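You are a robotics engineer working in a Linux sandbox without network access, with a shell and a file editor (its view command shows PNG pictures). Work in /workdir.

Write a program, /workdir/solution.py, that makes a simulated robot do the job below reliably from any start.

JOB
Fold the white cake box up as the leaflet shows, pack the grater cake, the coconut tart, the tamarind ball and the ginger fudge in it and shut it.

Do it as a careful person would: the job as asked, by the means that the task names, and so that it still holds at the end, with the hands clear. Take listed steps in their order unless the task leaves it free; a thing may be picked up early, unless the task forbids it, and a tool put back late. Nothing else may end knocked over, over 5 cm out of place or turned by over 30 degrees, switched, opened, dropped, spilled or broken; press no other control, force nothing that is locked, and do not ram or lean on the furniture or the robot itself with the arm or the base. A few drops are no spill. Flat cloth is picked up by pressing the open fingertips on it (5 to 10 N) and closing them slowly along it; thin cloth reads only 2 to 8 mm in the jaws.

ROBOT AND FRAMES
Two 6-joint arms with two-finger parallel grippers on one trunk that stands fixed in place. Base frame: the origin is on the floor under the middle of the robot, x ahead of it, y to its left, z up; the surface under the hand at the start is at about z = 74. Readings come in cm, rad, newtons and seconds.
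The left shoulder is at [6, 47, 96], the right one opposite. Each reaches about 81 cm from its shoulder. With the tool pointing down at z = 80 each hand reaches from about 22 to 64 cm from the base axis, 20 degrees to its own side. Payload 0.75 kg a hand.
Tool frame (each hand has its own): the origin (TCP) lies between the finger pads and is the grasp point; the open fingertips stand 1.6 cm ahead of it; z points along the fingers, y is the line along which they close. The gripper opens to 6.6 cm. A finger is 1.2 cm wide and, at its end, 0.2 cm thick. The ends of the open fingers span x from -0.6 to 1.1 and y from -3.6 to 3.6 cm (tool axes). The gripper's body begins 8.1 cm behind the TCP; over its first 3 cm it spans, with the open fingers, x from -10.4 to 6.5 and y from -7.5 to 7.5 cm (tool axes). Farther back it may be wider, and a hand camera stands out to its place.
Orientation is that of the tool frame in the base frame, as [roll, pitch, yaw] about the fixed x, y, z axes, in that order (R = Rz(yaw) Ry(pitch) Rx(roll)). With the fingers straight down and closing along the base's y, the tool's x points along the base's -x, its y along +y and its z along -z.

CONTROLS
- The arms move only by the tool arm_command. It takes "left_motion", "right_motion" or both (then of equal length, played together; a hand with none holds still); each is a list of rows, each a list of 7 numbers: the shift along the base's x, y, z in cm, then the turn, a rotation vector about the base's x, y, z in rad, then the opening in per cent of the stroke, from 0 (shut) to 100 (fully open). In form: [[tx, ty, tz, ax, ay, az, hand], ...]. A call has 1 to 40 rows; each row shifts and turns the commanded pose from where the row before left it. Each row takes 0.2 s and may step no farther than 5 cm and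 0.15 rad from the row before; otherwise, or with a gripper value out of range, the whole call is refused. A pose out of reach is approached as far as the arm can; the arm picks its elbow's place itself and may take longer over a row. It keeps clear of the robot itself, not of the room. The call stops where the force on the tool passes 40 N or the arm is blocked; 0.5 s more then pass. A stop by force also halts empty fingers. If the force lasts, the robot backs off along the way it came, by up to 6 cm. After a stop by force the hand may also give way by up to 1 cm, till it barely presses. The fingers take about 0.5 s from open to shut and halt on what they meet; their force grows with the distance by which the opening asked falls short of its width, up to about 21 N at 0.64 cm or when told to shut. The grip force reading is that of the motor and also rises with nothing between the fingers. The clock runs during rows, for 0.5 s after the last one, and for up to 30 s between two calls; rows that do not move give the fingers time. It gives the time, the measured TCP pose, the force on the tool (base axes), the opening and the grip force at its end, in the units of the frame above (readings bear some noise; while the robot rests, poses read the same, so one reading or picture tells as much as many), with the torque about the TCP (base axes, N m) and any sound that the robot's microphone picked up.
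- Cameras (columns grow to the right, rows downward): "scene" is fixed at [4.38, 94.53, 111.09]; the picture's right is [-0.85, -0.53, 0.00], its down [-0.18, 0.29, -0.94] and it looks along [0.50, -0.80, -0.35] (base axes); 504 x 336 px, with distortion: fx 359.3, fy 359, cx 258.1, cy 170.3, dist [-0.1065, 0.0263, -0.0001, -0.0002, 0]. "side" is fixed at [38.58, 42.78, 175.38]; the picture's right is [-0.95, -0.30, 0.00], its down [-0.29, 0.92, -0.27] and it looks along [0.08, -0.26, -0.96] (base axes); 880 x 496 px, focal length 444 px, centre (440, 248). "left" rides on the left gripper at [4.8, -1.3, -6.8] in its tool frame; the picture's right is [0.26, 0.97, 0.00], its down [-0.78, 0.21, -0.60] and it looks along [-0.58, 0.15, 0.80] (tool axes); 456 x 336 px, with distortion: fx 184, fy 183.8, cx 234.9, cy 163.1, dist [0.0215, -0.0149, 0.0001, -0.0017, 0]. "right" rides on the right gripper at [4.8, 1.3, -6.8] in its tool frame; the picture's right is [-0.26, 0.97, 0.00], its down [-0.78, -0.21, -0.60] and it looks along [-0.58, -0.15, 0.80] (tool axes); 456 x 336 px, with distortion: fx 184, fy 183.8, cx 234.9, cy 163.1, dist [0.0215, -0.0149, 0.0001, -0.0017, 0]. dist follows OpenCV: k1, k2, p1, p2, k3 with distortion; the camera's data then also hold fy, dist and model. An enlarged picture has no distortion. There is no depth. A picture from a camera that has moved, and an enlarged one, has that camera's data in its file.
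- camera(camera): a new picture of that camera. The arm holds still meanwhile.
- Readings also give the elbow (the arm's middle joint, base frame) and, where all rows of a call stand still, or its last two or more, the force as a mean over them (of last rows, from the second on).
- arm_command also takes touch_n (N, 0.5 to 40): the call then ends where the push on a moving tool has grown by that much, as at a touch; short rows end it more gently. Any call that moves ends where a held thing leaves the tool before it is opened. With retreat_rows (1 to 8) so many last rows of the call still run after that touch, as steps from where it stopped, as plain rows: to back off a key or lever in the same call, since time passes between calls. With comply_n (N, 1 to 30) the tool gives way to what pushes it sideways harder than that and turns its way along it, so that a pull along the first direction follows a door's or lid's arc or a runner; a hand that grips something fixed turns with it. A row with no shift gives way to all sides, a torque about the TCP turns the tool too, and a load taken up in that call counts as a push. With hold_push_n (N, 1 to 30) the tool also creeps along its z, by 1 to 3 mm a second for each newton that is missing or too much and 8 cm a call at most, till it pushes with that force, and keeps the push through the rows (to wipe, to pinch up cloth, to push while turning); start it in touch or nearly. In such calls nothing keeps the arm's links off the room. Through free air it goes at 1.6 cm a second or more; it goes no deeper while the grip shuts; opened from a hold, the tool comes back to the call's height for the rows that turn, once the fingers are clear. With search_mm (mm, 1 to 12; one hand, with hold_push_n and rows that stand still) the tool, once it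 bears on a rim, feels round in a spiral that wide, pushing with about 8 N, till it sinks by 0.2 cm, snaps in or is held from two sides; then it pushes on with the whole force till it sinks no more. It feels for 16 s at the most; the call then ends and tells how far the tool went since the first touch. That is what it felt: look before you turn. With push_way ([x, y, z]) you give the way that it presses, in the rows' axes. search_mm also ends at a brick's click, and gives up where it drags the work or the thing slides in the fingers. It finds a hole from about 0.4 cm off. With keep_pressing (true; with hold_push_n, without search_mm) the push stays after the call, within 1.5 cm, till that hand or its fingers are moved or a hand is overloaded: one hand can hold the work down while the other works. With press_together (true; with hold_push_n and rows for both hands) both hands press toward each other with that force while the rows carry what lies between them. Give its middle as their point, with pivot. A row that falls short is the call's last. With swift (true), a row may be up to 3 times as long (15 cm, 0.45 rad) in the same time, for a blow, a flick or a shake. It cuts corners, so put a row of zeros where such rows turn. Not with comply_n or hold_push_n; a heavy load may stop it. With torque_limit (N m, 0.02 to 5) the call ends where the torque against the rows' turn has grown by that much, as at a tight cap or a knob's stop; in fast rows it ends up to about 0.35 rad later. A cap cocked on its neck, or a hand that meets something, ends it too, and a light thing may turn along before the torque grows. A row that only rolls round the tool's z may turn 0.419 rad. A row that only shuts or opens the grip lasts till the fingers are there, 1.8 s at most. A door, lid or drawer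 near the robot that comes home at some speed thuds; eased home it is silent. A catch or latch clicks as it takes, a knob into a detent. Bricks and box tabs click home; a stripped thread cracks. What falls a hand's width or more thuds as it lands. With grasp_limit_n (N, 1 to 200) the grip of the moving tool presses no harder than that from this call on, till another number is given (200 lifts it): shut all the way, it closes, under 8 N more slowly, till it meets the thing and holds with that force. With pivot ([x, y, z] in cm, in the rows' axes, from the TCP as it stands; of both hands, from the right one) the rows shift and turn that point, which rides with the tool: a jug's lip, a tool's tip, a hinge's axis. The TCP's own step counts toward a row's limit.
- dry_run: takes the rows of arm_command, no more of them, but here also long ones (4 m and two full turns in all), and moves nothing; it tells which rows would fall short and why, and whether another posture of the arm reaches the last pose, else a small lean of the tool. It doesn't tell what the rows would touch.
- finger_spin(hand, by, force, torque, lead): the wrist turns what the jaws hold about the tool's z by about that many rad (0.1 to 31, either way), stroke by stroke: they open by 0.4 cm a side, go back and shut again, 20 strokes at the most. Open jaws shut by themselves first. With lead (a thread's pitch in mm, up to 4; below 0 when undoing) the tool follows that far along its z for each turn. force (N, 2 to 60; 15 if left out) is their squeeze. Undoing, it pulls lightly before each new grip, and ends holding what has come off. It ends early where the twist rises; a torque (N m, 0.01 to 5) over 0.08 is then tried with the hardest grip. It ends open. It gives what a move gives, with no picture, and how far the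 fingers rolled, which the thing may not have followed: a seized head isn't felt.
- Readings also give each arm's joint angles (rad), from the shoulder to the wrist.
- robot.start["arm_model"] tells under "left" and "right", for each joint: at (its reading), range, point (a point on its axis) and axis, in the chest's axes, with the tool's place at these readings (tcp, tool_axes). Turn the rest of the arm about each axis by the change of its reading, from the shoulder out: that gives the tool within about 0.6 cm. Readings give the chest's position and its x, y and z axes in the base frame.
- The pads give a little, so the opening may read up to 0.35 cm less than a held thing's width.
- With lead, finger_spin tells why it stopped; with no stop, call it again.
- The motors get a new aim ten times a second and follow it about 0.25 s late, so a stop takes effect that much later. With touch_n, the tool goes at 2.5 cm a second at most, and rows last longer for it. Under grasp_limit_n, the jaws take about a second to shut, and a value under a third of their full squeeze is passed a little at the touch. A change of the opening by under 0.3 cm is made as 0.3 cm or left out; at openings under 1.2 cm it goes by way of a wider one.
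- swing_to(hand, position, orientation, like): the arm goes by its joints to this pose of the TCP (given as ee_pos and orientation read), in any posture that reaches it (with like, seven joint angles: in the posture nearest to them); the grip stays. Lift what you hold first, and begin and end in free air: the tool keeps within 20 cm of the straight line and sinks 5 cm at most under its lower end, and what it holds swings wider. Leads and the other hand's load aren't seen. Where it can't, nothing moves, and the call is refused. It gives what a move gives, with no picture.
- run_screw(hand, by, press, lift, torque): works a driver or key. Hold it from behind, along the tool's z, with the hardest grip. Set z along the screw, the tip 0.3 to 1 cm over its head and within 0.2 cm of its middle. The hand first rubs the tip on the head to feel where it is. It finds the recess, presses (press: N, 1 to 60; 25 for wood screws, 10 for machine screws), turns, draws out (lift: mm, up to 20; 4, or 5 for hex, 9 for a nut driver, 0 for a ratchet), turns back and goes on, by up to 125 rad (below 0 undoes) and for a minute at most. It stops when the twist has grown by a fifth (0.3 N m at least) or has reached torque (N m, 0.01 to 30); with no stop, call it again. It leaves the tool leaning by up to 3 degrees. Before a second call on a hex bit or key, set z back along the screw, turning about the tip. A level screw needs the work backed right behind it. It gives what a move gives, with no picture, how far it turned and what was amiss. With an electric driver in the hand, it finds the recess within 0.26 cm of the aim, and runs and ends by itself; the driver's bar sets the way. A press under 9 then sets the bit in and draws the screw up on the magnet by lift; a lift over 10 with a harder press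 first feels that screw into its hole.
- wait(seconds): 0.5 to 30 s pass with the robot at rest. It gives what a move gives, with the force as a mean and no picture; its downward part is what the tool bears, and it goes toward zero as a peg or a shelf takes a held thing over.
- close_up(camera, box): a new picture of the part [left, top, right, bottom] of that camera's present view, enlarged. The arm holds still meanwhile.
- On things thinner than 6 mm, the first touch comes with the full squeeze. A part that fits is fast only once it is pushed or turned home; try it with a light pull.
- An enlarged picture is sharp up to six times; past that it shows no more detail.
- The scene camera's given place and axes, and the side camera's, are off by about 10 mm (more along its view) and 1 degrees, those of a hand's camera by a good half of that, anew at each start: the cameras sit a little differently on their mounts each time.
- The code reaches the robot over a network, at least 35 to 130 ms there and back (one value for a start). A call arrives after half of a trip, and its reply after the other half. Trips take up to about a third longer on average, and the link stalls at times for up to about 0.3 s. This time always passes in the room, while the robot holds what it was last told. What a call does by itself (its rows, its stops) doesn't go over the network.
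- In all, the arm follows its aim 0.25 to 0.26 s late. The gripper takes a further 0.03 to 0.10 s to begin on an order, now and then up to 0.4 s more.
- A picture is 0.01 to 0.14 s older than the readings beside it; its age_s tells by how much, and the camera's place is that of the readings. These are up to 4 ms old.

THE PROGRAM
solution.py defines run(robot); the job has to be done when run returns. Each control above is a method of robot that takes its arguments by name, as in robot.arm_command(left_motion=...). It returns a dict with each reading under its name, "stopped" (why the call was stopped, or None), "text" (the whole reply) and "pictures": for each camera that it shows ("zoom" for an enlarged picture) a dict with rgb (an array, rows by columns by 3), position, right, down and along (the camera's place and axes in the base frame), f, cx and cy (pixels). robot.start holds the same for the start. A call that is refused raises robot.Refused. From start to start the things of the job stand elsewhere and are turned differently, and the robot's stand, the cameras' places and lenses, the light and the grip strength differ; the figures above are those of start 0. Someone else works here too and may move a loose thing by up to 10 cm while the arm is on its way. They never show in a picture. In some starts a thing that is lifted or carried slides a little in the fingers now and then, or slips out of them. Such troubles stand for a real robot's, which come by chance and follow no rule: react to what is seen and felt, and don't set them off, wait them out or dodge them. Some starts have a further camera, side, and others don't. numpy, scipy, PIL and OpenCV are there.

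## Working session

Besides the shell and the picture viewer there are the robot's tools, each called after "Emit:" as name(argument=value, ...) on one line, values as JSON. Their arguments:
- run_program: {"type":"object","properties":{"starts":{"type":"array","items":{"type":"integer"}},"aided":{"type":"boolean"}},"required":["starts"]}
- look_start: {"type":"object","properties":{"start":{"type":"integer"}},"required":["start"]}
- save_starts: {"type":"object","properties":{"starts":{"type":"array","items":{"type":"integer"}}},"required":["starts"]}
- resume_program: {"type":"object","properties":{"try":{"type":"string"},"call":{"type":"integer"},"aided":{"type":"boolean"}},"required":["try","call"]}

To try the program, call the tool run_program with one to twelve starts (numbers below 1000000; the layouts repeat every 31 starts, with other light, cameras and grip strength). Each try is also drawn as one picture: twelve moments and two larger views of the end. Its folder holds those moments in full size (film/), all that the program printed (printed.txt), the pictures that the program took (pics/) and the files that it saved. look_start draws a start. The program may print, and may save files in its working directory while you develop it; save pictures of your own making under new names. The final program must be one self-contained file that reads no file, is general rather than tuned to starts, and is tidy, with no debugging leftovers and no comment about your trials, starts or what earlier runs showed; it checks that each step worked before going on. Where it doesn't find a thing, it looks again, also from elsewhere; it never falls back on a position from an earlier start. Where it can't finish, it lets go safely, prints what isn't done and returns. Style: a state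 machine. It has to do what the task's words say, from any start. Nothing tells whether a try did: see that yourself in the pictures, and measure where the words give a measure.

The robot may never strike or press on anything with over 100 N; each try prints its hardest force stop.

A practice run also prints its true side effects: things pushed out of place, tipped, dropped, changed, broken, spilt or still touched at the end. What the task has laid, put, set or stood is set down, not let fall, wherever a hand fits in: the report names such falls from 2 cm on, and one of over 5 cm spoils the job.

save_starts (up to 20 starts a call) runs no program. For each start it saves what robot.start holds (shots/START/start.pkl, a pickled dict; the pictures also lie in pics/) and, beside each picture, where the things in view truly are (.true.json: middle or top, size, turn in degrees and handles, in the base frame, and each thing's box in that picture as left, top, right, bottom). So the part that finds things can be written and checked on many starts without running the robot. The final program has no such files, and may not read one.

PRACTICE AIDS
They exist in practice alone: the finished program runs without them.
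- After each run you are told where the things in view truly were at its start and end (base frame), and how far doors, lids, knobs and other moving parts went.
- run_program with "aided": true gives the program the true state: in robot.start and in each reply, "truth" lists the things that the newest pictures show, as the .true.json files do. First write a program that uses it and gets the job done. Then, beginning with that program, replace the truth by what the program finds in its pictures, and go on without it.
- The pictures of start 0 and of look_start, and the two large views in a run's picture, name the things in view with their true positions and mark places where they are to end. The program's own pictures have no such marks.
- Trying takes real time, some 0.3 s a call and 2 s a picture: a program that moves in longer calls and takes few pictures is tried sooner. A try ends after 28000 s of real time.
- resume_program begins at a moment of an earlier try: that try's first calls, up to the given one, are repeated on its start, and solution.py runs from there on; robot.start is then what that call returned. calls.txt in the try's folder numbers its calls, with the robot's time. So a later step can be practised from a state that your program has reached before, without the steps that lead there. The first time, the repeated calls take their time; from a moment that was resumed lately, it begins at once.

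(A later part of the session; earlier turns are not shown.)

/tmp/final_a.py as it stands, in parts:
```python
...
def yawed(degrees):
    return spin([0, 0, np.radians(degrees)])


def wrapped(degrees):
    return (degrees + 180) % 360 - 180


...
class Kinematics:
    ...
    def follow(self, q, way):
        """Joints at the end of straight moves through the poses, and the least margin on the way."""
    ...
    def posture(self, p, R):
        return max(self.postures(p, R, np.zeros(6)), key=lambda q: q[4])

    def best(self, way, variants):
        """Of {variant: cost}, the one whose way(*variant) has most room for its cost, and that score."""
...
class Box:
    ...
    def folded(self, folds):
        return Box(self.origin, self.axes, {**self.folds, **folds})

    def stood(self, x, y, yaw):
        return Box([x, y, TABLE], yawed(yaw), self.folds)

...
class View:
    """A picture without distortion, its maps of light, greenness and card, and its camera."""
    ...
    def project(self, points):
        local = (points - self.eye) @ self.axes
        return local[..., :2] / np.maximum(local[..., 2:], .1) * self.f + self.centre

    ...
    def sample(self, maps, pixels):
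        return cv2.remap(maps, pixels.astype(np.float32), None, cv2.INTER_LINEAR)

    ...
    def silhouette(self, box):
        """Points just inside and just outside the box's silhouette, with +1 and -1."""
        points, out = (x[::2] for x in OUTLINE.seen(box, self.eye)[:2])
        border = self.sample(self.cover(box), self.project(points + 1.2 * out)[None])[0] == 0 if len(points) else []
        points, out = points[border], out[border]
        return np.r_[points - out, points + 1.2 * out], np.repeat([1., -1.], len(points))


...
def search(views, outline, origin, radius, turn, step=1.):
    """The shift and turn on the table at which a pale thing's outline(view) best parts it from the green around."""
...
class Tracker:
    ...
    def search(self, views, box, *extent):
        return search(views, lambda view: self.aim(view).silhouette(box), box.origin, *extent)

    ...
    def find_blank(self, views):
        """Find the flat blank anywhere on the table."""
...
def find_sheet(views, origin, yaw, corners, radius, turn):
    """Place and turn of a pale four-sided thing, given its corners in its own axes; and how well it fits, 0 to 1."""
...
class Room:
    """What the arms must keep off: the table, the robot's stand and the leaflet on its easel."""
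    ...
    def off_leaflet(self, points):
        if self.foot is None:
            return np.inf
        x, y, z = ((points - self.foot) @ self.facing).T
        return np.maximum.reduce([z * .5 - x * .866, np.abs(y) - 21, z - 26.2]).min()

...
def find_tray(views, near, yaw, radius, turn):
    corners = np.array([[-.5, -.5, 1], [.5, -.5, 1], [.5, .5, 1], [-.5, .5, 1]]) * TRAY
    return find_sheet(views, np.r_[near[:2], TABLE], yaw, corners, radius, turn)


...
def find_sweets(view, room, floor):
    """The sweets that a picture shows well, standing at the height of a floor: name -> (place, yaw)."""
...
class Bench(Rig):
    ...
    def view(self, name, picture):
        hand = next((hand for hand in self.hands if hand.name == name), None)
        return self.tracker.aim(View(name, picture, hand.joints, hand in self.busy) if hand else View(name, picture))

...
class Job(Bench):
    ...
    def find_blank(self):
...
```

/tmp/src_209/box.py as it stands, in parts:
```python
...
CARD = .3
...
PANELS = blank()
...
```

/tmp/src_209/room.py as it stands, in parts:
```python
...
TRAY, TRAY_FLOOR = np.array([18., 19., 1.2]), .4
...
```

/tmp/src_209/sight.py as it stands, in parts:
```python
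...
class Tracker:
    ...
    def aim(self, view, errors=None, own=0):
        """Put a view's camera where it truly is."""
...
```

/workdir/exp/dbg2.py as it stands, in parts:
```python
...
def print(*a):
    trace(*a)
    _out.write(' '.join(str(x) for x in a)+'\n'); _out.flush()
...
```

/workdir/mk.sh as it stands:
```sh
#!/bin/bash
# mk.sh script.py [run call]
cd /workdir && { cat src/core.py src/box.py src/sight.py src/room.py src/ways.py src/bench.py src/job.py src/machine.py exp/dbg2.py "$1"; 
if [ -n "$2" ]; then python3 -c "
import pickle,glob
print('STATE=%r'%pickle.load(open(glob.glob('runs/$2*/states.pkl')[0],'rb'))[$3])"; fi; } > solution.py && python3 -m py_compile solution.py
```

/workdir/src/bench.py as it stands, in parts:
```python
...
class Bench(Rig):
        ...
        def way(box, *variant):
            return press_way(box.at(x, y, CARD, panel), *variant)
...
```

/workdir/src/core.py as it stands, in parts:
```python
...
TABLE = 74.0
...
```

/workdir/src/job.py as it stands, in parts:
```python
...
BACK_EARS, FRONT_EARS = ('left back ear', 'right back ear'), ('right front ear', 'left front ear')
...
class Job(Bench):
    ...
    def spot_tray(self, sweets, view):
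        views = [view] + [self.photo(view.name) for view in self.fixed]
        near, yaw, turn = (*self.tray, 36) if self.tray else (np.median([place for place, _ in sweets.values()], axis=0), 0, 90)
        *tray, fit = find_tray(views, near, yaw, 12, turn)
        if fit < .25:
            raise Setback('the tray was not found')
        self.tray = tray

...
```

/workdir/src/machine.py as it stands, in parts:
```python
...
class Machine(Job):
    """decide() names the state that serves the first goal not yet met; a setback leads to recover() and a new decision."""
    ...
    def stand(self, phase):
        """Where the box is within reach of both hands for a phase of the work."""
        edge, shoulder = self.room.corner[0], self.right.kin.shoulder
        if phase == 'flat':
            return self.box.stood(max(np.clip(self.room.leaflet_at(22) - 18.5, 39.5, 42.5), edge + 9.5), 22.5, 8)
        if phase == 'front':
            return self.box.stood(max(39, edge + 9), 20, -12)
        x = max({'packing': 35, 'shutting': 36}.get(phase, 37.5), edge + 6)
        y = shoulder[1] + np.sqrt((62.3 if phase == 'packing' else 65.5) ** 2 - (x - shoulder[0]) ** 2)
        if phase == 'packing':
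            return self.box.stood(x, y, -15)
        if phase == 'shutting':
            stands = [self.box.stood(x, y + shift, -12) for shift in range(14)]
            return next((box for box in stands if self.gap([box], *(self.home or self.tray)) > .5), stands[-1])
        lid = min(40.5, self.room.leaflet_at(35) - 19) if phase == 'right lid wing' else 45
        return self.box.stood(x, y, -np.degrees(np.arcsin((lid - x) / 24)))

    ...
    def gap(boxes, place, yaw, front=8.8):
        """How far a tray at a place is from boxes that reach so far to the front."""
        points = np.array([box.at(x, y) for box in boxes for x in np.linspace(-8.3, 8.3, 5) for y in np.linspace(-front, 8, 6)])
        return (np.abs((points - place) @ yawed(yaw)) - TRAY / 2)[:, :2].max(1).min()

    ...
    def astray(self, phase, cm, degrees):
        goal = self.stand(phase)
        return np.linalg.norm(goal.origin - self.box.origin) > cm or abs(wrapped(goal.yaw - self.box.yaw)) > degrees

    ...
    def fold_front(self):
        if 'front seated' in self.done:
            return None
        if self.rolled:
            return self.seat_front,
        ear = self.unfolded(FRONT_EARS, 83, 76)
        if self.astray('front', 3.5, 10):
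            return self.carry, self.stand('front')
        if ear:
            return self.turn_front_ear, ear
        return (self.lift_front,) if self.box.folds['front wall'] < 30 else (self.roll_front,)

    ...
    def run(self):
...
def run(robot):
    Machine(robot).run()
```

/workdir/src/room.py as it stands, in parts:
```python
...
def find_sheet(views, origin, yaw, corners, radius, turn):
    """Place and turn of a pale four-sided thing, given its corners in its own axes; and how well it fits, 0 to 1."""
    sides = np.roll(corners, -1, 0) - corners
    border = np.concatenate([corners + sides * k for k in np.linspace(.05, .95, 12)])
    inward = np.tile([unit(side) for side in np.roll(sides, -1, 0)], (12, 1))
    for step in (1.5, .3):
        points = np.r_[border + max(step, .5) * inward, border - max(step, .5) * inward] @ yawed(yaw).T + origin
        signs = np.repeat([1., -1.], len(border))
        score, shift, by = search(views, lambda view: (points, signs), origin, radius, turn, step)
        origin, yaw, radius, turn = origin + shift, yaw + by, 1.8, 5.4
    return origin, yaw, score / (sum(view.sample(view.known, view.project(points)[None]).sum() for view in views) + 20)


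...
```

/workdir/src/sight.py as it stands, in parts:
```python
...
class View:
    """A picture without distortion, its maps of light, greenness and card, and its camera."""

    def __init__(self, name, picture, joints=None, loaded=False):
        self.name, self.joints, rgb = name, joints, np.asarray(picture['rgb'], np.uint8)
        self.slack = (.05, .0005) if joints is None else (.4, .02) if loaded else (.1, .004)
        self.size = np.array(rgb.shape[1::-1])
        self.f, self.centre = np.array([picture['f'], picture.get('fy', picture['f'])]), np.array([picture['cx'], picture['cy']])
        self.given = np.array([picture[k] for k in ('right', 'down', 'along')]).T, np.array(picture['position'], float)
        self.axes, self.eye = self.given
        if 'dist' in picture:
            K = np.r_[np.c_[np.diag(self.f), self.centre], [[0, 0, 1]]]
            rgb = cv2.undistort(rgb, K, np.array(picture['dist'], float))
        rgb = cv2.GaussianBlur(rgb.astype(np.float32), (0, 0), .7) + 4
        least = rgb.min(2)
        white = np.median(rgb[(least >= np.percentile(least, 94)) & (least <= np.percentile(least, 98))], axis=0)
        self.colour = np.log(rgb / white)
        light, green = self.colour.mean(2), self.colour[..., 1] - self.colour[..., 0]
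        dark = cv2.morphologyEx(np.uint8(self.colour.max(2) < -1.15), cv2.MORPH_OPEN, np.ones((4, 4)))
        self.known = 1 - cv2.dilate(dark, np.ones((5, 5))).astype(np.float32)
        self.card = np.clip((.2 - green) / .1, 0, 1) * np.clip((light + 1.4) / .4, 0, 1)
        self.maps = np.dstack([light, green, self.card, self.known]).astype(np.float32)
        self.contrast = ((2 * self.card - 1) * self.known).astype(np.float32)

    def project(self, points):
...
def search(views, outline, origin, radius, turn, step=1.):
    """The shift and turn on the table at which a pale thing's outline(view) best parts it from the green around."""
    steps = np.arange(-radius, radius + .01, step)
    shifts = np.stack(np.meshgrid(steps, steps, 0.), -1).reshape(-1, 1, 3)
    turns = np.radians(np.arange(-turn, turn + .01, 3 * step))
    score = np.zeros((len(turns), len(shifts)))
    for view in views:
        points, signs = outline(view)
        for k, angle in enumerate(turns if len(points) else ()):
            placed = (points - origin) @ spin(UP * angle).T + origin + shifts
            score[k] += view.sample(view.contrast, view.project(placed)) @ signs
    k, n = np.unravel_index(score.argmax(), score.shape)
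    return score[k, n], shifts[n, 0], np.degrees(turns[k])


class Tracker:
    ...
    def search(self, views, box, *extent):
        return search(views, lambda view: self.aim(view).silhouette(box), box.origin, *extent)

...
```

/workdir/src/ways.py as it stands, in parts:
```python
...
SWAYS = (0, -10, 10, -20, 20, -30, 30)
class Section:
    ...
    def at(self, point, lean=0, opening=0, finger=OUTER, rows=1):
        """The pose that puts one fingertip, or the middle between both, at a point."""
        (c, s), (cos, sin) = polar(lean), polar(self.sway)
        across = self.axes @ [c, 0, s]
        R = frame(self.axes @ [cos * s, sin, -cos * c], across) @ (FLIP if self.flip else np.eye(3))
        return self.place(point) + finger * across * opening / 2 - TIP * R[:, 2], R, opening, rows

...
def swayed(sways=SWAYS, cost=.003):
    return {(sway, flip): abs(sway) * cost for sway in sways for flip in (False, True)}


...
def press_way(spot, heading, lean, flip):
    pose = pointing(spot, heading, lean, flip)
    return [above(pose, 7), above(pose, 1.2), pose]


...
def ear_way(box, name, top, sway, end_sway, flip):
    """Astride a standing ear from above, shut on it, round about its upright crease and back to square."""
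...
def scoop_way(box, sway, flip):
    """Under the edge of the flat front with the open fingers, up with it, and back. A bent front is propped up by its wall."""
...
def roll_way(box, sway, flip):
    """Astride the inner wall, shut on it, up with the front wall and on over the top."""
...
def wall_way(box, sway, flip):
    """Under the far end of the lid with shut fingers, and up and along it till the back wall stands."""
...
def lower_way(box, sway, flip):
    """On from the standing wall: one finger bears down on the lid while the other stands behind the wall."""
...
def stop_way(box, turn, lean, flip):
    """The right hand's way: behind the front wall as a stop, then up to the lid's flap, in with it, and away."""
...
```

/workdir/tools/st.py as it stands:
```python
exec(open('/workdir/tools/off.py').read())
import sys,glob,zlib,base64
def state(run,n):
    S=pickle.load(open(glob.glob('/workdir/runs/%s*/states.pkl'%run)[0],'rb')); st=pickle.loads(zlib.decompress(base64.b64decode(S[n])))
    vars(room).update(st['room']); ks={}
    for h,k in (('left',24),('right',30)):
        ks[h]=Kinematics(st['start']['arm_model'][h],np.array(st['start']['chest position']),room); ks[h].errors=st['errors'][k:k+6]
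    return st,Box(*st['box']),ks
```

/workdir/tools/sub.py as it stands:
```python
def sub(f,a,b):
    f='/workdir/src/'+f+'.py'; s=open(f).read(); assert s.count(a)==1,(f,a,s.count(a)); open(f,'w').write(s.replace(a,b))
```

View /workdir/view/a.png

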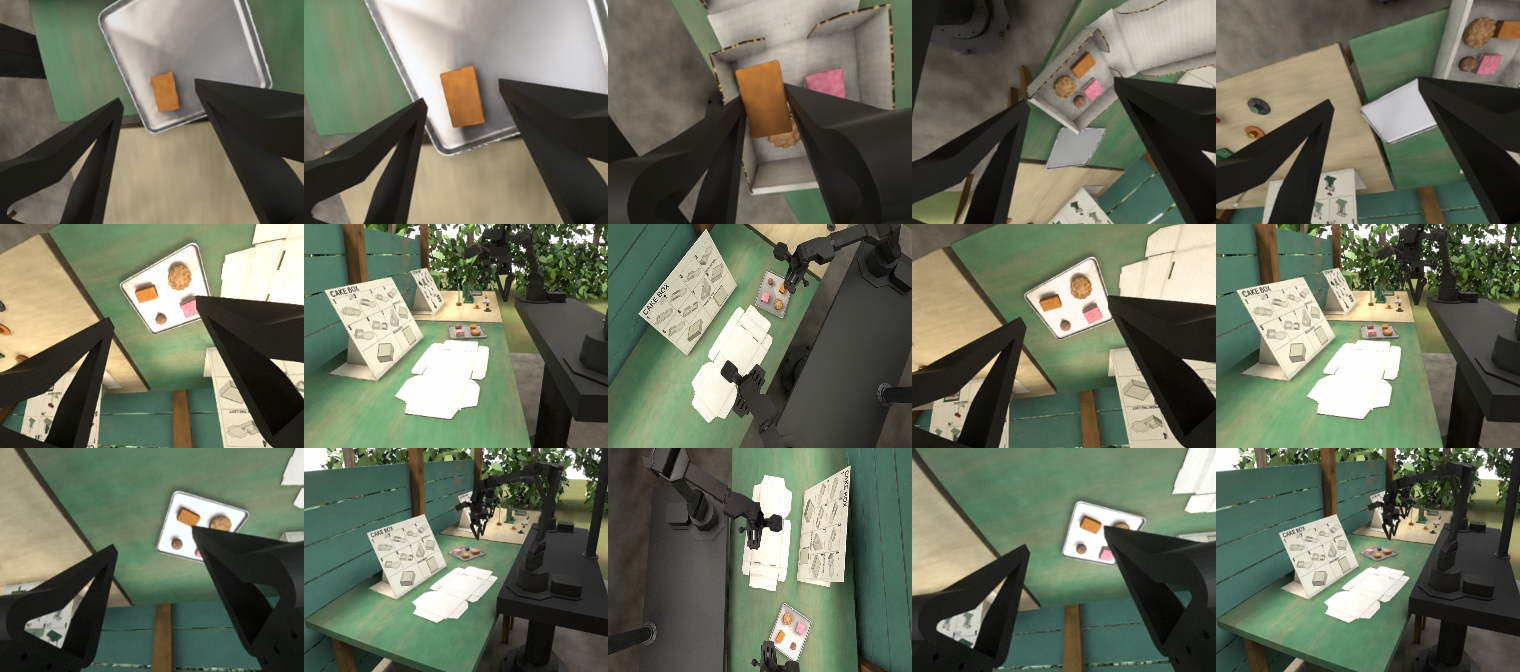

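```bash
cd /workdir; cat tools/off.py | head -20; cat > /tmp/a.py <<'E'
exec(open('/workdir/tools/off.py').read())
import json,glob
key=lambda f:int(f.split('/')[-1].split('_')[0])
def load(f,name):
    c=json.load(open(f[:-3]+'json')); c['rgb']=cv2.imread(f)[...,::-1].copy(); return View(name,c)
corners = np.array([[-.5, -.5, 1], [.5, -.5, 1], [.5, .5, 1], [-.5, .5, 1]]) * TRAY
for r in range(1000,1012):
    d='/workdir/runs/212_start%d/pics/'%r
    ks=[k for k in sorted(map(key,glob.glob(d+'*_scene.png'))) if k>0][:2 if r in (1004,1009) else 1]
    for k in ks:
        vs=[load(d+'%03d_right.png'%(k-1),'right'),load(d+'%03d_scene.png'%k,'scene'),load(d+'%03d_side.png'%(k+1),'side')]
        room=Room(); room.corner=np.array([25.,-30]); sw=find_sweets(vs[0],room,TABLE+.35); near=np.median([p for p,_ in sw.values()],axis=0)
        o=[find_tray(v,near,0,12,90) for v in [vs]+[[v] for v in vs]]
        print(r,k,len(sw),*['(%.1f %.1f %d) %.2f'%(*p[:2],y%180,f) for p,y,f in o])
E
python3 /tmp/a.py
```

```text
import pickle,numpy as np
exec(''.join(open('/workdir/src/%s.py'%n).read() for n in ('core','box','sight','room','ways','bench','job','machine')))
np.set_printoptions(precision=2,suppress=True,linewidth=200)
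st=pickle.load(open('/workdir/shots/0/start.pkl','rb'))
room=Room()
KL,KR=(Kinematics(st['arm_model'][n],np.array(st['chest position']),room) for n in ('left','right'))
UPB={k:90 for k in PANELS if 'side' in k or 'ear' in k or k in FRONT}
1000 24 4 (48.2 -5.6 113) 0.30 (47.3 -5.3 24) 0.71 (47.9 -5.9 22) 0.33 (47.9 -0.8 23) 0.70
1001 25 4 (45.0 -4.3 2) 0.34 (45.3 -3.4 0) 0.52 (46.8 -2.5 2) 0.31 (44.7 -4.6 2) 0.67
1002 26 4 (44.6 -4.1 41) 0.49 (44.6 -4.1 41) 0.69 (43.1 -8.6 133) 0.25 (44.6 -4.1 42) 0.70
1003 24 4 (48.8 -5.7 70) 0.42 (48.2 -6.9 160) 0.74 (46.7 -3.3 156) 0.37 (48.5 -6.0 160) 0.64
1004 25 4 (48.7 -8.5 95) 0.20 (51.1 -8.8 90) 0.19 (50.2 -11.8 107) 0.16 (48.1 -7.9 9) 0.42
1004 36 4 (48.7 -8.1 97) 0.22 (47.8 -8.1 102) 0.36 (50.2 -11.7 107) 0.16 (51.7 -7.5 5) 0.33
1005 24 4 (45.4 -1.4 124) 0.57 (45.1 -1.4 30) 0.51 (45.7 -2.0 126) 0.41 (45.4 -0.8 129) 0.74
1006 25 4 (49.8 -10.9 37) 0.40 (50.1 -11.5 38) 0.72 (48.6 -10.3 127) 0.29 (47.7 -12.1 124) 0.63
1007 24 4 (59.6 -14.9 72) 0.24 (59.6 -14.9 73) 0.38 (56.9 -16.1 164) 0.45 (59.9 -12.2 163) 0.47
1008 25 4 (46.0 -2.0 152) 0.33 (46.0 -2.0 152) 0.68 (43.6 -1.7 147) 0.41 (44.2 -3.5 148) 0.65
1009 24 3 (52.8 -0.6 151) 0.27 (52.5 -0.9 62) 0.36 (52.2 0.9 148) 0.20 (52.8 -0.9 150) 0.24
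1009 35 3 (52.5 -0.6 152) 0.24 (52.2 -0.3 151) 0.32 (51.9 1.2 149) 0.20 (52.5 -1.2 151) 0.33
1010 24 3 (50.9 -2.9 14) 0.46 (50.3 -2.6 16) 0.61 (51.5 -3.2 109) 0.30 (51.5 -3.2 13) 0.70
1011 23 4 (50.2 -8.2 155) 0.33 (50.2 -9.7 63) 0.71 (51.7 -7.3 65) 0.42 (49.3 -7.6 66) 0.67
```

```bash
cd /workdir; cat > /tmp/b.py <<'E'
exec(open('/tmp/a.py').read().split('for r in')[0])
rows=[]
for r,k in ((1004,25),(1009,24),(1007,24)):
    d='/workdir/runs/212_start%d/pics/'%r
    vs=[load(d+'%03d_right.png'%(k-1),'right'),load(d+'%03d_scene.png'%k,'scene'),load(d+'%03d_side.png'%(k+1),'side')]
    row=[]
    for v in vs:
        c=v.project(np.array({1004:[48.1,-7.6,75],1009:[52.8,-.5,75],1007:[59.7,-12.9,75]}[r],float)); h={'right':110,'scene':55,'side':70}[v.name]
        g=v.colour[...,1]-v.colour[...,0]
        im=np.dstack([(v.contrast+1)*127]*3).astype(np.uint8)
        row.append(cv2.resize(cv2.getRectSubPix(im,(2*h,2*h),tuple(map(float,c))),(200,200)))
        if v.name=='right':
            print(r,'green percentiles',np.percentile(cv2.getRectSubPix(np.float32(g),(2*h,2*h),tuple(map(float,c))),[25,50,75,90]))
    rows.append(np.hstack(row))
cv2.imwrite('/workdir/view/a.png',np.vstack(rows))
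E
python3 /tmp/b.py
```

```text
1004 green percentiles [-0.05  0.01  0.14  0.2 ]
1009 green percentiles [0.07 0.18 0.27 0.36]
1007 green percentiles [-0.01  0.16  0.27  0.35]
```

View /workdir/view/a.png

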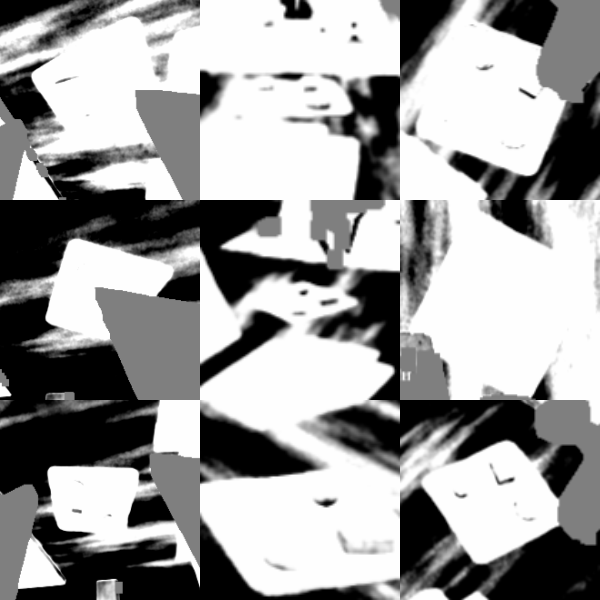

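```bash
cd /workdir; cat > /tmp/b.py <<'E'
exec(open('/tmp/a.py').read().split('for r in')[0])
import re,sys
def alt(v,hi,w):
    g=v.colour[...,1]-v.colour[...,[0,2]].min(2); light=v.colour.mean(2)
    c=np.clip((hi-g)/w,0,1)*np.clip((light+1.4)/.4,0,1); return ((2*c-1)*v.known).astype(np.float32)
TR={1000:(46.4,-2.8,-157),1001:(46.5,-4.2,-177),1002:(43.5,-4.4,-137),1003:(48.1,-5.8,-20),1004:(48.1,-7.6,-169),1005:(45.5,-1.5,-52),1006:(48.8,-11.5,-145),1007:(59.7,-12.9,-106),1008:(44.9,-3.3,148),1009:(52.8,-.5,152),1010:(50.2,-2.9,-164),1011:(50.1,-7.6,66)}
for r in range(1000,1012):
    d='/workdir/runs/212_start%d/pics/'%r
    for k in [k for k in sorted(map(key,glob.glob(d+'*_scene.png'))) if k>0][:2 if r in (1004,1009) else 1]:
        vs=[load(d+'%03d_right.png'%(k-1),'right'),load(d+'%03d_scene.png'%k,'scene'),load(d+'%03d_side.png'%(k+1),'side')]
        near=np.array(TR[r][:2])+[2,-2]; o=[]
        for par in (None,(.2,.1),(.16,.1),(.25,.12)):
            if par:
                for v in vs: v.contrast=alt(v,*par)
            s=[]
            for sub in (vs,vs[:2]):
                p,y,f=find_tray(sub,near,0,12,90); s.append('%.1f %2d %.2f'%(np.linalg.norm(p[:2]-TR[r][:2]),abs(wrapped(4*(y-TR[r][2]))/4),f))
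            o.append(' / '.join(s))
        print(r,' | '.join(o))
E
python3 /tmp/b.py
```

```text
1000 3.1  0 0.31 / 3.1  0 0.44 | 3.1  0 0.32 / 3.1  0 0.45 | 2.5  0 0.33 / 3.1  0 0.47 | 3.4  0 0.25 / 3.0  0 0.35
1001 1.6  0 0.35 / 2.2  1 0.29 | 1.6  0 0.37 / 1.1  8 0.32 | 1.6  0 0.41 / 1.9  4 0.36 | 1.6  0 0.27 / 1.6  3 0.25
1002 1.2  1 0.48 / 1.4  1 0.25 | 1.2  1 0.50 / 1.4  1 0.30 | 1.2  1 0.54 / 1.2  1 0.32 | 1.4  0 0.33 / 1.7  1 0.27
1003 0.5  0 0.43 / 1.4  0 0.37 | 0.5  0 0.42 / 1.4  0 0.35 | 0.5  0 0.36 / 1.1  0 0.30 | 0.5  0 0.36 / 0.8  0 0.33
1004 1.1  5 0.20 / 1.4  7 0.18 | 0.8  0 0.44 / 1.0  1 0.44 | 0.8  1 0.41 / 0.8  0 0.31 | 1.0  0 0.42 / 1.0  0 0.48
1004 0.3  2 0.30 / 0.5  3 0.24 | 0.7  0 0.44 / 0.7  0 0.45 | 0.8  0 0.43 / 1.0  0 0.40 | 1.1  0 0.39 / 0.7  0 0.39
1005 0.1  3 0.57 / 0.2  2 0.60 | 0.1  2 0.56 / 0.3  2 0.59 | 0.4  1 0.61 / 0.2  2 0.64 | 0.1  2 0.47 / 0.5  2 0.51
1006 1.2  2 0.39 / 1.4  3 0.44 | 1.1  4 0.38 / 1.4  3 0.45 | 1.1  4 0.44 / 1.1  3 0.50 | 1.2  4 0.32 / 1.4  3 0.36
1007 2.0  1 0.24 / 4.5  2 0.22 | 2.0  1 0.28 / 2.6  1 0.33 | 2.0  2 0.29 / 2.4  1 0.36 | 4.7  0 0.23 / 4.7  1 0.26
1008 1.5  2 0.32 / 1.3  1 0.38 | 1.7  4 0.32 / 1.3  1 0.35 | 1.5  2 0.36 / 1.3  1 0.44 | 1.7  3 0.22 / 1.9  1 0.30
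1009 0.2  0 0.27 / 0.6  0 0.31 | 0.2  0 0.51 / 0.4  1 0.41 | 0.2  0 0.56 / 0.4  1 0.51 | 0.2  0 0.33 / 0.4  1 0.25
1009 0.2  0 0.22 / 0.6  0 0.24 | 0.2  0 0.45 / 0.6  0 0.44 | 0.2  0 0.54 / 0.8  0 0.50 | 0.2  0 0.31 / 0.4  0 0.28
1010 0.8  1 0.48 / 0.6  1 0.43 | 0.8  0 0.55 / 0.6  0 0.50 | 0.8  0 0.59 / 0.9  1 0.52 | 1.1  1 0.43 / 0.4  0 0.37
1011 1.1  0 0.33 / 1.7  2 0.44 | 1.1  1 0.35 / 2.0  1 0.45 | 1.1  1 0.35 / 2.0  2 0.45 | 1.1  0 0.32 / 1.7  2 0.40
```

```bash
cd /workdir; cat > /tmp/c.py <<'E'
exec(open('/workdir/tools/off.py').read())
import glob,json
out=[]
for d in sorted(glob.glob('/workdir/shots/*/start.pkl'))[:60]:
    s=pickle.load(open(d,'rb')); T=[t for f in glob.glob(d[:-9]+'pics/*.true.json') for t in (lambda j:j if isinstance(j,list) else j.get('things',[]))(json.load(open(f))) if t['name']=='leaflet']
    vs=[View(k,p) for k,p in s['pictures'].items()]; o=[]
    for sub in (vs,[v for v in vs if v.name!='side']):
        foot,yaw,fit=find_sheet(sub,np.array([68.,33.,TABLE]),0,Room.LEAFLET,21,27)
        mid=foot+yawed(yaw)@[7.55,0,13.1]; o+=[fit,np.linalg.norm((mid-T[0]['centre'])[:2]) if T else np.nan]
    out.append(o)
out=np.array(out); print(len(out),'min fit',out[:,[0,2]].min(0),'median',np.median(out[:,[0,2]],0),'max err',np.nanmax(out[:,[1,3]],0),'median err',np.nanmedian(out[:,[1,3]],0))
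E
python3 /tmp/c.py; cat > /tmp/e.py <<'E'
exec(open('/workdir/tools/sub.py').read())
sub('sight','''        self.card = np.clip((.2 - green) / .1, 0, 1) * np.clip((light + 1.4) / .4, 0, 1)
        self.maps = np.dstack([light, green, self.card, self.known]).astype(np.float32)
        self.contrast = ((2 * self.card - 1) * self.known).astype(np.float32)
''','''        lit, tint = np.clip((light + 1.4) / .4, 0, 1), self.colour[..., 1] - self.colour[..., ::2].min(2)
        card, grey = np.clip((.2 - green) / .1, 0, 1) * lit, np.clip((.18 - tint) / .1, 0, 1) * lit
        self.maps = np.dstack([light, green, card, self.known]).astype(np.float32)
        self.pale, self.grey = (np.float32((2 * share - 1) * self.known) for share in (card, grey))
''')
sub('sight','its maps of light, greenness and card, and its camera','its camera, and maps of what is pale like card or grey like paper and tin')
sub('sight','''at which a pale thing's outline(view) best parts it from the green around.''','''at which an outline best parts a thing from what is round it.
    outline(view) gives a map of the picture, and points with the signs that the map should have there.''')
sub('sight',"        points, signs = outline(view)\n","        image, points, signs = outline(view)\n")
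sub('sight',"view.sample(view.contrast, view.project(placed))","view.sample(image, view.project(placed))")
sub('sight',"lambda view: self.aim(view).silhouette(box)","lambda view: (view.pale, *self.aim(view).silhouette(box))")
sub('room',"lambda view: (points, signs)","lambda view: (view.grey, points, signs)")
sub('job',"if fit < .25:","if fit < .22:")
E
python3 /tmp/e.py; grep -n "view.card\|\.contrast" src/*.py; python3 /tmp/c.py
```

```text
60 min fit [0.26 0.21] median [0.41 0.38] max err [4.87 1.84] median err [4.87 1.84]
60 min fit [0.23 0.24] median [0.44 0.4 ] max err [4.51 1.84] median err [4.51 1.84]
```

```bash
cd /workdir; cat > /tmp/c.py <<'E'
exec(open('/workdir/tools/off.py').read())
import glob,json
from multiprocessing import Pool
class R:
    Refused=Exception
def one(a):
    d,side=a
    r=R(); r.start=pickle.load(open(d,'rb'))
    if not side: r.start['pictures'].pop('side',None)
    m=Machine(r); vs=m.first; ok=m.tracker.find_blank(vs); o=[int(d.split('/')[-2]),side,m.tracker.share]
    g=find_sheet(vs,np.array([68.,33.,TABLE]),0,Room.LEAFLET,21,27)
    for v in vs: v.grey=v.pale
    p=find_sheet(vs,np.array([68.,33.,TABLE]),0,Room.LEAFLET,21,27)
    return o+[g[2],p[2],np.linalg.norm(g[0]-p[0]),g[1]-p[1]]
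if __name__=='__main__':
    out=np.array(Pool(4).map(one,[(d,s) for d in sorted(glob.glob('/workdir/shots/*/start.pkl')) for s in (1,0)]))
    print(len(out),'min',out[:,2:5].min(0),'median',np.median(out[:,2:5],0)); print(out[(out[:,3:5].min(1)<.38)|(out[:,5]>2)|(out[:,2]<.75)])
E
OMP_NUM_THREADS=1 timeout 560 python3 /tmp/c.py; cat > exp/t1.py <<'E'
def script(j):
    j.until='lift_front'; j.run()
E
./mk.sh exp/t1.py
```

```text
120 min [0.87 0.59 0.47] median [0.95 0.79 0.72]
[]
```

Emit:
run_program(starts=[1010], aided=true)

```text
start 1010: the program ran to its end; ended at 557 s after 380 calls; force stops 1, the hardest at 40 N; side effects: sweet tray was pushed out of place; picture: runs/213_start1010/film.png
truly, at the start (base frame, cm): white cake box middle [52.9, 35.3, 74.1], turned -8.0 degrees; grater cake middle [52.9, 2.2, 75.5], turned -160.0 degrees; white cake box inside top [53.0, 35.5, 74.3], turned -8.0 degrees; coconut tart middle [45.2, 0.1, 75.4], turned -164.0 degrees; tamarind ball middle [55.2, -5.8, 75.7], turned -164.0 degrees; ginger fudge middle [47.5, -8.0, 75.4], turned -84.0 degrees; white cake box left side middle [42.4, 36.8, 74.1], turned to 0.0 degrees (shut 90.0, open 0.0); cooling tray middle [50.2, -2.9, 74.6], turned -164.0 degrees; white cake box left front ear middle [40.8, 25.7, 74.1], turned to -0.0 degrees (shut 90.0, open 0.0); white cake box left back ear middle [44.0, 47.8, 74.1], turned to 0.0 degrees (shut 90.0, open 0.0); white cake box front wall middle [51.4, 24.3, 74.1], turned to -0.0 degrees (shut 90.0, open 0.0); white cake box wall top middle [51.0, 21.6, 74.1], turned to -0.0 degrees (shut 90.0, open 0.0); white cake box back wall middle [54.5, 46.4, 74.1], turned to -0.0 degrees (shut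 90.0, open 0.0); white cake box inner wall middle [50.6, 18.8, 74.1], turned to 0.0 degrees (shut 90.0, open 0.0); white cake box right side middle [63.4, 33.8, 74.1], turned to 0.0 degrees (shut 90.0, open 0.0); white cake box right front ear middle [61.8, 22.7, 74.1], turned to -0.0 degrees (shut 90.0, open 0.0)
truly, at the end (base frame, cm): white cake box middle [45.3, 21.5, 74.2], turned -16.0 degrees; grater cake middle [59.9, -8.9, 75.5], turned -160.0 degrees; white cake box inside top [45.3, 21.6, 74.3], turned -16.0 degrees; coconut tart middle [52.3, -11.1, 75.4], turned -164.0 degrees; tamarind ball middle [62.3, -16.9, 75.7], turned -164.0 degrees; ginger fudge middle [54.7, -19.2, 75.4], turned -84.0 degrees; white cake box right front ear middle [48.1, 11.9, 76.8], turned to 88.4 degrees (shut 90.0, open 0.0); white cake box wall top middle [41.4, 8.1, 74.2], turned to 0.7 degrees (shut 90.0, open 0.0); white cake box inner wall middle [40.6, 5.5, 74.4], turned to 5.2 degrees (shut 90.0, open 0.0); white cake box front wall middle [42.2, 10.8, 74.2], turned to -0.1 degrees (shut 90.0, open 0.0); white cake box left front ear middle [37.9, 14.7, 76.5], turned to 86.2 degrees (shut 90.0, open 0.0); white cake box right side middle [53.2, 19.2, 76.6], turned to 87.0 degrees (shut 90.0, open 0.0); white cake box lid middle [51.1, 41.8, 77.8], turned to 12.3 degrees (shut 90.0, open 0.0); white cake box right back ear middle [52.9, 28.1, 76.7], turned to 87.1 degrees (shut 90.0, open 0.0); white cake box left back ear middle [42.5, 31.1, 76.5], turned to 85.8 degrees (shut 90.0, open 0.0); white cake box back wall middle [48.3, 32.1, 74.5], turned to 8.5 degrees (shut 90.0, open 0.0)
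truly, parts that move: white cake box left side turns from 90 (shut) to 0 (open) degrees: 0 at the start, 0 to 160.2 on the way, 91.7 at the end; white cake box left front ear turns from 90 (shut) to 0 (open) degrees: -0 at the start, -70 to 156.7 on the way, 86.2 at the end; white cake box left back ear turns from 90 (shut) to 0 (open) degrees: 0 at the start, -70.4 to 157.3 on the way, 85.8 at the end; white cake box front wall turns from 90 (shut) to 0 (open) degrees: -0 at the start, -3 to 8.5 on the way, -0.1 at the end; white cake box wall top turns from 90 (shut) to 0 (open) degrees: -0 at the start, -6.4 to 14.6 on the way, 0.7 at the end; white cake box back wall turns from 90 (shut) to 0 (open) degrees: -0 at the start, -2.7 to 57.9 on the way, 8.5 at the end; white cake box inner wall turns from 90 (shut) to 0 (open) degrees: 0 at the start, -12.5 to 39 on the way, 5.2 at the end; white cake box right side turns from 90 (shut) to 0 (open) degrees: 0 at the start, 0 to 147.7 on the way, 87 at the end
```

```bash
cd /workdir; grep -A40 -m1 "^[0-9]* turn_front_ear" runs/213_start1010/out.txt | cut -c1-150; grep "tray \[" runs/213_start1010/out.txt | head -1; n=$(grep -m1 "^[0-9]* turn_front_ear" runs/213_start1010/out.txt | cut -d' ' -f1); awk -v n=$n '$1>n+9 && $1<n+24' runs/213_start1010/trace.txt | grep "^[0-9]* [0-9]*r" | cut -c1-100
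```

```text
259 turn_front_ear right front ear t373
   265 0.91 0.3s (44.3 20.1 -12) d[-0.7 -0.   0. ] 0 inner=-1/5
      r [79, 38, 0] m0.23
  ! 270 left  n: row 32 (row 32: joint 2 at its end (1 is at the shoulder); short by 1.8 cm and 0.0 rad)
   274 0.79 0.9s (44.7 20.5 -12) d[-0.6 -0.2 -0.1] 0 bwall=11/?
  ! 275 left  n: row 1 (row 1: joint 2 at its end (1 is at the shoulder); short by 1.1 cm and 0.017 rad)
  ! 276 left  n: row 1 (row 1: joint 2 at its end (1 is at the shoulder); short by 0.8 cm and 0.0 rad)
  ! 277 left  n: row 1 (row 1: joint 2 at its end (1 is at the shoulder); short by 0.7 cm and 0.017 rad)
turn_front_ear right front ear: the left hand did not get to its pose
  ! 278 left  n: row 1 (row 1: the arm is stretched; short by 0.0 cm and 0.087 rad)
   286 0.94 1.7s (43.6 19.6 -12) d[-0.7 -0.1 -0.1] -0 top=6/?
286 turn_front_ear right front ear t411
   292 0.94 0.3s (43.6 19.6 -12) d[-0.7 -0.1 -0.1] -0 top=8/1 inner=-3/5
      r [79, 38, 0] m0.20
  ! 297 left  n: row 17 (row 17: joint 2 at its end (1 is at the shoulder); short by 1.5 cm and 0.0 rad)
   301 0.77 0.9s (44.0 20.1 -12) d[-0.6 -0.1 -0.1] -0 top=8/1 inner=-3/5
  ! 303 left  n: row 1 (row 1: joint 2 at its end (1 is at the shoulder); short by 1.0 cm and 0.035 rad)
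  ! 304 left  n: row 2 (row 2: joint 2 at its end (1 is at the shoulder); short by 0.7 cm and 0.017 rad)
      l [15, 0, 1] m-0.08
  ! 309 left  n: row 7 (row 7: joint 2 at its end (1 is at the shoulder); short by 0.1 cm and 0.052 rad)
turn_front_ear right front ear: stopped in row 3 (left hand): the force on the tool passed its limit at 40 N (the readings are from after the stop); t
  ! 311 left  n: row 5 (row 5: joint 2 at its end (1 is at the shoulder); short by 0.9 cm and 0.0 rad)
   319 0.92 1.7s (43.4 20.8 -14) d[-0.7 -0.1 -0. ] -1 top=8/? inner=-4/? Rfear=14/?
319 turn_front_ear right front ear t454
   325 0.91 0.9s (43.4 20.8 -14) d[-0.7 -0.1 -0. ] -1 top=8/1 inner=-5/5
      r [47, 38, 0] m0.21
   334 0.83 0.6s (43.8 21.1 -14) d[-0.6 -0.2 -0.1] -1 top=8/1 inner=-5/5
      l [15, -15, 1] m0.04
  ! 343 left  n: row 1 (row 1: the arm can't take that pose from this posture; short by 0.0 cm and 0.052 rad)
   347 0.90 2.0s (44.3 21.2 -15) d[-0.6 -0.1 -0.1] -0 top=9/1 inner=-5/5 Rside=88/90 Rfear=92/92
351 turn_front_ear left front ear t505
   358 0.91 1.0s (44.1 20.9 -15) d[-0.6 -0.1 -0.1] 0 top=9/1 inner=-6/5
      r [70, 38, 0] m0.17
   367 0.90 0.6s (44.2 21.3 -14) d[-0.8 -0.1 -0. ] -0 top=10/1 inner=-6/5
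      l [0, 0, 0] m0.40
   378 0.91 1.9s (44.7 21.7 -15) d[-0.7 -0.1 -0.1] -0 top=10/1 inner=-5/5 Lfear=87/86
380 lift_front t556
EXC 380 tion.py", line 2078, in run
    try: script(j)
         ~~~~~~^^^
  File "solution.py", line 2082, in script
      tray [ 35. -21.] [49.7 -2.7] 16 true ([50.2, -2.9], -164.0)
269 8rP r w0.00 (-5.6 -12.5 0.2) F -4 -11 11
270 32r l w4.47 (10.9 -11.2 10.5) (6.6 -12.1 11.3) F -21 9 5
275 2r l w4.47 (10.8 -12.0 11.2) (6.5 -12.8 11.9) F -16 8 10
276 2r l w4.47 (11.3 -11.9 11.3) (7.0 -12.8 12.0) F -6 3 12
277 2r l w4.47 (11.4 -11.9 11.3) (7.0 -12.7 11.9) F -19 9 13
278 6r l w4.97 (11.6 -11.8 11.2) (6.8 -12.8 12.0) F 3 0 0
279 17r l w6.37 (-14.1 10.2 16.5) (-15.3 16.5 16.5) F 10 -2 -1
280 2r l w6.37 (-17.0 10.8 19.0) (-18.2 17.1 19.0) F 9 -1 0
281 4r l w6.37 (-12.9 9.6 22.6) (-14.2 15.8 22.7) F -9 1 -4
282 6r r w2.96 (-7.4 -16.6 2.4) (-4.5 -16.5 2.4) F 4 10 -8
```

```bash
cd /workdir; grep -h -o "tray \[[ 0-9.]*" runs/{195,197,209}_*/out.txt | awk '{print $3}' | sort | uniq -c | tr '\n' ' '; cat > /tmp/d.py <<'E'
exec(open('/workdir/tools/st.py').read())
st,box,ks=state('213_start1010',259); L,R=ks['left'],ks['right']
def slack(k,poses): return min(k.upper+k.fore-np.linalg.norm(p[0]-p[1]@k.offset-k.shoulder) for p in poses)
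def rep(k,way,V):
    s,v=k.best(way,V); ps=way(*v); return '%s m%.2f s%.1f'%([int(x) for x in v],k.follow(k.posture(*ps[0][:2]),ps)[1],slack(k,ps))
for x,y,yaw in ((39.4,20.4,-12),(42.4,20.4,-12),(42.4,22.8,-12),(44.4,20.4,-12),(44.4,22.5,-12),(44.4,24.5,-12),(44.4,26,-12)):
    b=box.stood(x,y,yaw); o=[]
    for name in FRONT_EARS:
        side=np.sign(PANELS[name][3][1][0])
        V={(yaw + 88 - 12 * side + turn, lean, flip): abs(turn) * .003 + abs(lean - 38) * .01 + .05 * flip for turn in (0, -15, 15) for lean in (32, 38, 44) for flip in (False, True)}
        o.append('R'+rep(R,lambda *v:press_way(b.at(-5.7 if side > 0 else 6.7,-12.8,CARD),*v),V))
        V={(sway, end, flip): (abs(sway) + abs(sway - end) + abs(end)) * .002 for sway, end, flip in product((0, 15, -15), (0, 15, -15), (False, True))}
        o.append('L'+rep(L,lambda *v:ear_way(b,name,163,*v),V))
    o.append('scoop'+rep(R,lambda *v:scoop_way(b,*v),swayed()))
    o.append('roll'+rep(L,lambda *v:roll_way(b.folded({'front wall':47,'wall top':5,'inner wall':8}),*v),swayed(SWAYS[:5])))
    print(x,y,*o)
E
python3 /tmp/d.py; grep -n "carry" runs/213_start1010/out.txt
```

```text
     10 20.       6 21.       5 22.       1 23.      18 25.      10 26.      10 29.      40 30.      42 31.       1 33.       5 34.       5 35. 39.4 20.4 R[79, 32, 0] m0.27 s10.1 L[15, 0, 1] m0.22 s3.4 R[73, 38, 0] m0.26 s7.6 L[15, 0, 0] m0.38 s16.8 scoop[0, 0] m0.16 s4.0 roll[0, 0] m0.26 s1.6
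42.4 20.4 R[79, 38, 0] m0.19 s10.3 L[15, 0, 1] m0.08 s1.1 R[73, 38, 0] m0.19 s5.7 L[0, 0, 0] m0.25 s14.0 scoop[0, 0] m0.19 s2.4 roll[-10, 0] m0.33 s2.7
42.4 22.8 R[49, 38, 0] m0.24 s8.2 L[15, 0, 1] m0.18 s2.5 R[73, 38, 0] m0.12 s3.9 L[0, 0, 0] m0.25 s15.8 scoop[0, 1] m0.02 s0.4 roll[0, 0] m0.30 s2.1
44.4 20.4 R[79, 38, 0] m0.23 s9.2 L[15, 0, 1] m-0.18 s-0.5 R[73, 38, 0] m0.14 s4.3 L[0, 0, 0] m0.50 s12.7 scoop[0, 0] m0.11 s1.3 roll[-10, 0] m0.27 s1.7
44.4 22.5 R[79, 38, 0] m0.25 s7.4 L[15, 0, 1] m0.06 s0.7 R[73, 38, 0] m0.07 s2.8 L[0, 0, 0] m0.50 s14.2 scoop[-10, 0] m0.01 s0.7 roll[-10, 0] m0.37 s3.5
44.4 24.5 R[64, 38, 1] m0.22 s6.3 L[15, 0, 1] m0.14 s1.8 R[73, 38, 0] m-0.03 s1.3 L[0, 0, 0] m0.50 s15.6 scoop[-20, 1] m-0.20 s-0.6 roll[0, 0] m0.31 s2.3
44.4 26 R[64, 38, 1] m0.17 s5.0 L[15, 0, 1] m0.19 s2.6 R[73, 44, 0] m-0.03 s1.6 L[0, 0, 0] m0.50 s16.7 scoop[-20, 1] m-0.65 s-1.9 roll[0, 0] m0.38 s3.5
62:246 carry t353
```

```bash
cd /workdir; cat > /tmp/e.py <<'E'
exec(open('/workdir/tools/sub.py').read())
sub('machine','''        if phase == 'front':
            return self.box.stood(max(39, edge + 9), 20, -12)
''','''        if phase in ('front', *FRONT_EARS):
            x = max(39, edge + 9)
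            return self.box.stood(x, 24.5 if phase == 'right front ear' and x > 41.5 else 20, -12)
''')
sub('machine','''        if self.astray('front', 3.5, 10):
            return self.carry, self.stand('front')
''','''        if self.astray(ear or 'front', 3.5, 10):
            return self.carry, self.stand(ear or 'front')
''')
E
python3 /tmp/e.py; cat > /tmp/d.py <<'E'
exec(open('/workdir/tools/st.py').read())
import re
def slack(k,poses): return min(k.upper+k.fore-np.linalg.norm(p[0]-p[1]@k.offset-k.shoulder) for p in poses)
def rep(k,way,V):
    s,v=k.best(way,V); ps=way(*v); return '%s %.2f s%.0f'%(','.join(str(int(x)) for x in v),k.follow(k.posture(*ps[0][:2]),ps)[1],slack(k,ps))
seen=set()
for r in sorted(glob.glob('/workdir/runs/195_*')+glob.glob('/workdir/runs/197_*')+glob.glob('/workdir/runs/209_*')):
    m=re.search(r'^(\d+) shut',open(r+'/out.txt').read(),re.M); lay=int(r.split('start')[1])%31
    if not m or lay in seen: continue
    seen.add(lay)
    st,box,ks=state(r.split('/')[-1],int(m[1])); L,R=ks['left'],ks['right']; edge=room.corner[0]; home=st['own']['home'] or st['own']['tray']; o=[]
    for x in (max(36,edge+6),max(36,edge+9.5)):
        y=R.shoulder[1]+np.sqrt(65.5**2-(x-6)**2)
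        S=[box.stood(x,y+s,-12) for s in range(18)]; b=next((b for b in S if Machine.gap([b],*home)>.5),S[-1]); b=b.stood(b.origin[0]+.3,b.origin[1]+.6,-12)
        V={(turn, lean, flip): abs(turn) * .03 + abs(lean - 48) * .01 + .1 * flip for turn in (0, -8, 8) for lean in (48, 42, 54) for flip in (False, True)}
        o.append('(%.0f %.0f) R %s L %s lf%.0f'%(*b.origin[:2],rep(R,lambda *v:stop_way(b,*v),V),rep(L,lambda *v:wall_way(b,*v)+lower_way(b,*v),swayed((0, -8, 8, -15, 15, -25, 25), .005)),room.off_leaflet(b.corners())))
        if x==max(36,edge+9.5)==36: break
    print(lay,int(edge),' | '.join(o))
E
python3 /tmp/d.py
```

```text
10 26 (36 20) R 0,48,0 0.12 s9 L 0,0 0.50 s14 lf22
21 30 (36 22) R 0,48,0 0.15 s7 L 0,0 0.48 s13 lf19 | (40 25) R 0,48,0 0.15 s2 L 0,0 0.36 s9 lf17
1 30 (36 18) R 0,48,0 0.07 s10 L 0,0 0.52 s15 lf24 | (40 17) R 0,48,0 0.13 s9 L 0,0 0.45 s12 lf21
2 20 (36 14) R 0,48,0 0.19 s14 L 0,0 0.41 s17 lf12
7 35 (41 16) R 0,48,0 0.23 s9 L 0,0 0.36 s11 lf15 | (45 16) R 0,48,0 0.29 s7 L 0,0 0.30 s8 lf12
9 29 (36 16) R 0,48,0 0.14 s12 L 0,0 0.46 s16 lf19 | (39 16) R 0,48,0 0.17 s10 L 0,0 0.43 s14 lf17
12 31 (37 13) R 0,48,0 0.17 s14 L 0,0 0.45 s16 lf20 | (41 13) R 0,48,0 0.23 s12 L 0,0 0.39 s13 lf17
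13 30 (36 20) R 0,48,0 0.14 s9 L 0,0 0.50 s14 lf24 | (40 23) R 0,48,0 0.18 s4 L 0,0 0.39 s10 lf21
15 29 (36 12) R 0,48,0 0.20 s15 L 0,0 0.36 s18 lf20 | (39 10) R 0,48,0 0.25 s15 L 0,0 0.29 s16 lf18
16 31 (37 22) R 0,48,0 0.09 s6 L 0,0 0.45 s12 lf22 | (41 21) R 0,48,0 0.15 s5 L 0,0 0.38 s10 lf20
17 22 (36 12) R 0,48,0 0.16 s15 L 0,0 0.38 s18 lf8
11 31 (37 16) R 0,48,0 0.19 s11 L 0,0 0.44 s15 lf22 | (41 16) R 0,48,0 0.24 s9 L 0,0 0.39 s12 lf20
14 31 (37 11) R 0,48,0 0.19 s15 L 0,0 0.39 s17 lf23 | (41 11) R 0,48,0 0.24 s13 L 0,0 0.34 s13 lf20
18 34 (40 18) R 0,48,0 0.19 s8 L 0,0 0.43 s12 lf22 | (44 19) R 0,48,0 0.25 s5 L 0,0 0.32 s8 lf19
19 31 (37 14) R 0,48,0 0.18 s13 L 0,0 0.40 s16 lf26 | (41 15) R 0,48,0 0.23 s10 L 0,0 0.37 s12 lf23
20 25 (36 12) R 0,48,0 0.19 s15 L 0,0 0.36 s18 lf12
22 33 (39 10) R 0,48,0 0.24 s15 L 0,0 0.32 s15 lf22 | (43 10) R 0,48,0 0.30 s13 L 0,0 0.27 s12 lf20
23 25 (36 20) R 0,48,0 0.12 s9 L 0,0 0.50 s14 lf16
3 31 (37 14) R 0,48,0 0.20 s13 L 0,0 0.39 s16 lf17 | (41 16) R 0,48,0 0.24 s9 L 0,0 0.38 s12 lf14
4 30 (36 12) R 0,48,0 0.16 s15 L 0,0 0.40 s18 lf21 | (40 10) R 0,48,0 0.22 s15 L 0,0 0.31 s15 lf19
5 31 (37 11) R 0,48,0 0.19 s15 L 0,0 0.41 s17 lf22 | (41 9) R 0,48,0 0.25 s15 L 0,0 0.32 s14 lf19
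24 21 (36 12) R 0,48,0 0.19 s15 L 0,0 0.31 s18 lf9
25 25 (36 14) R 0,48,0 0.16 s14 L 0,0 0.42 s17 lf19
26 21 (36 12) R 0,48,0 0.21 s15 L 0,0 0.39 s18 lf14
28 30 (36 17) R 0,48,0 0.12 s11 L 0,0 0.44 s16 lf17 | (40 16) R 0,48,0 0.18 s10 L 0,0 0.36 s13 lf14
29 31 (37 11) R 0,48,0 0.20 s15 L 0,0 0.35 s17 lf22 | (41 12) R 0,48,0 0.24 s12 L 0,0 0.32 s13 lf19
30 20 (36 14) R 0,48,0 0.18 s14 L 0,0 0.35 s17 lf14
```

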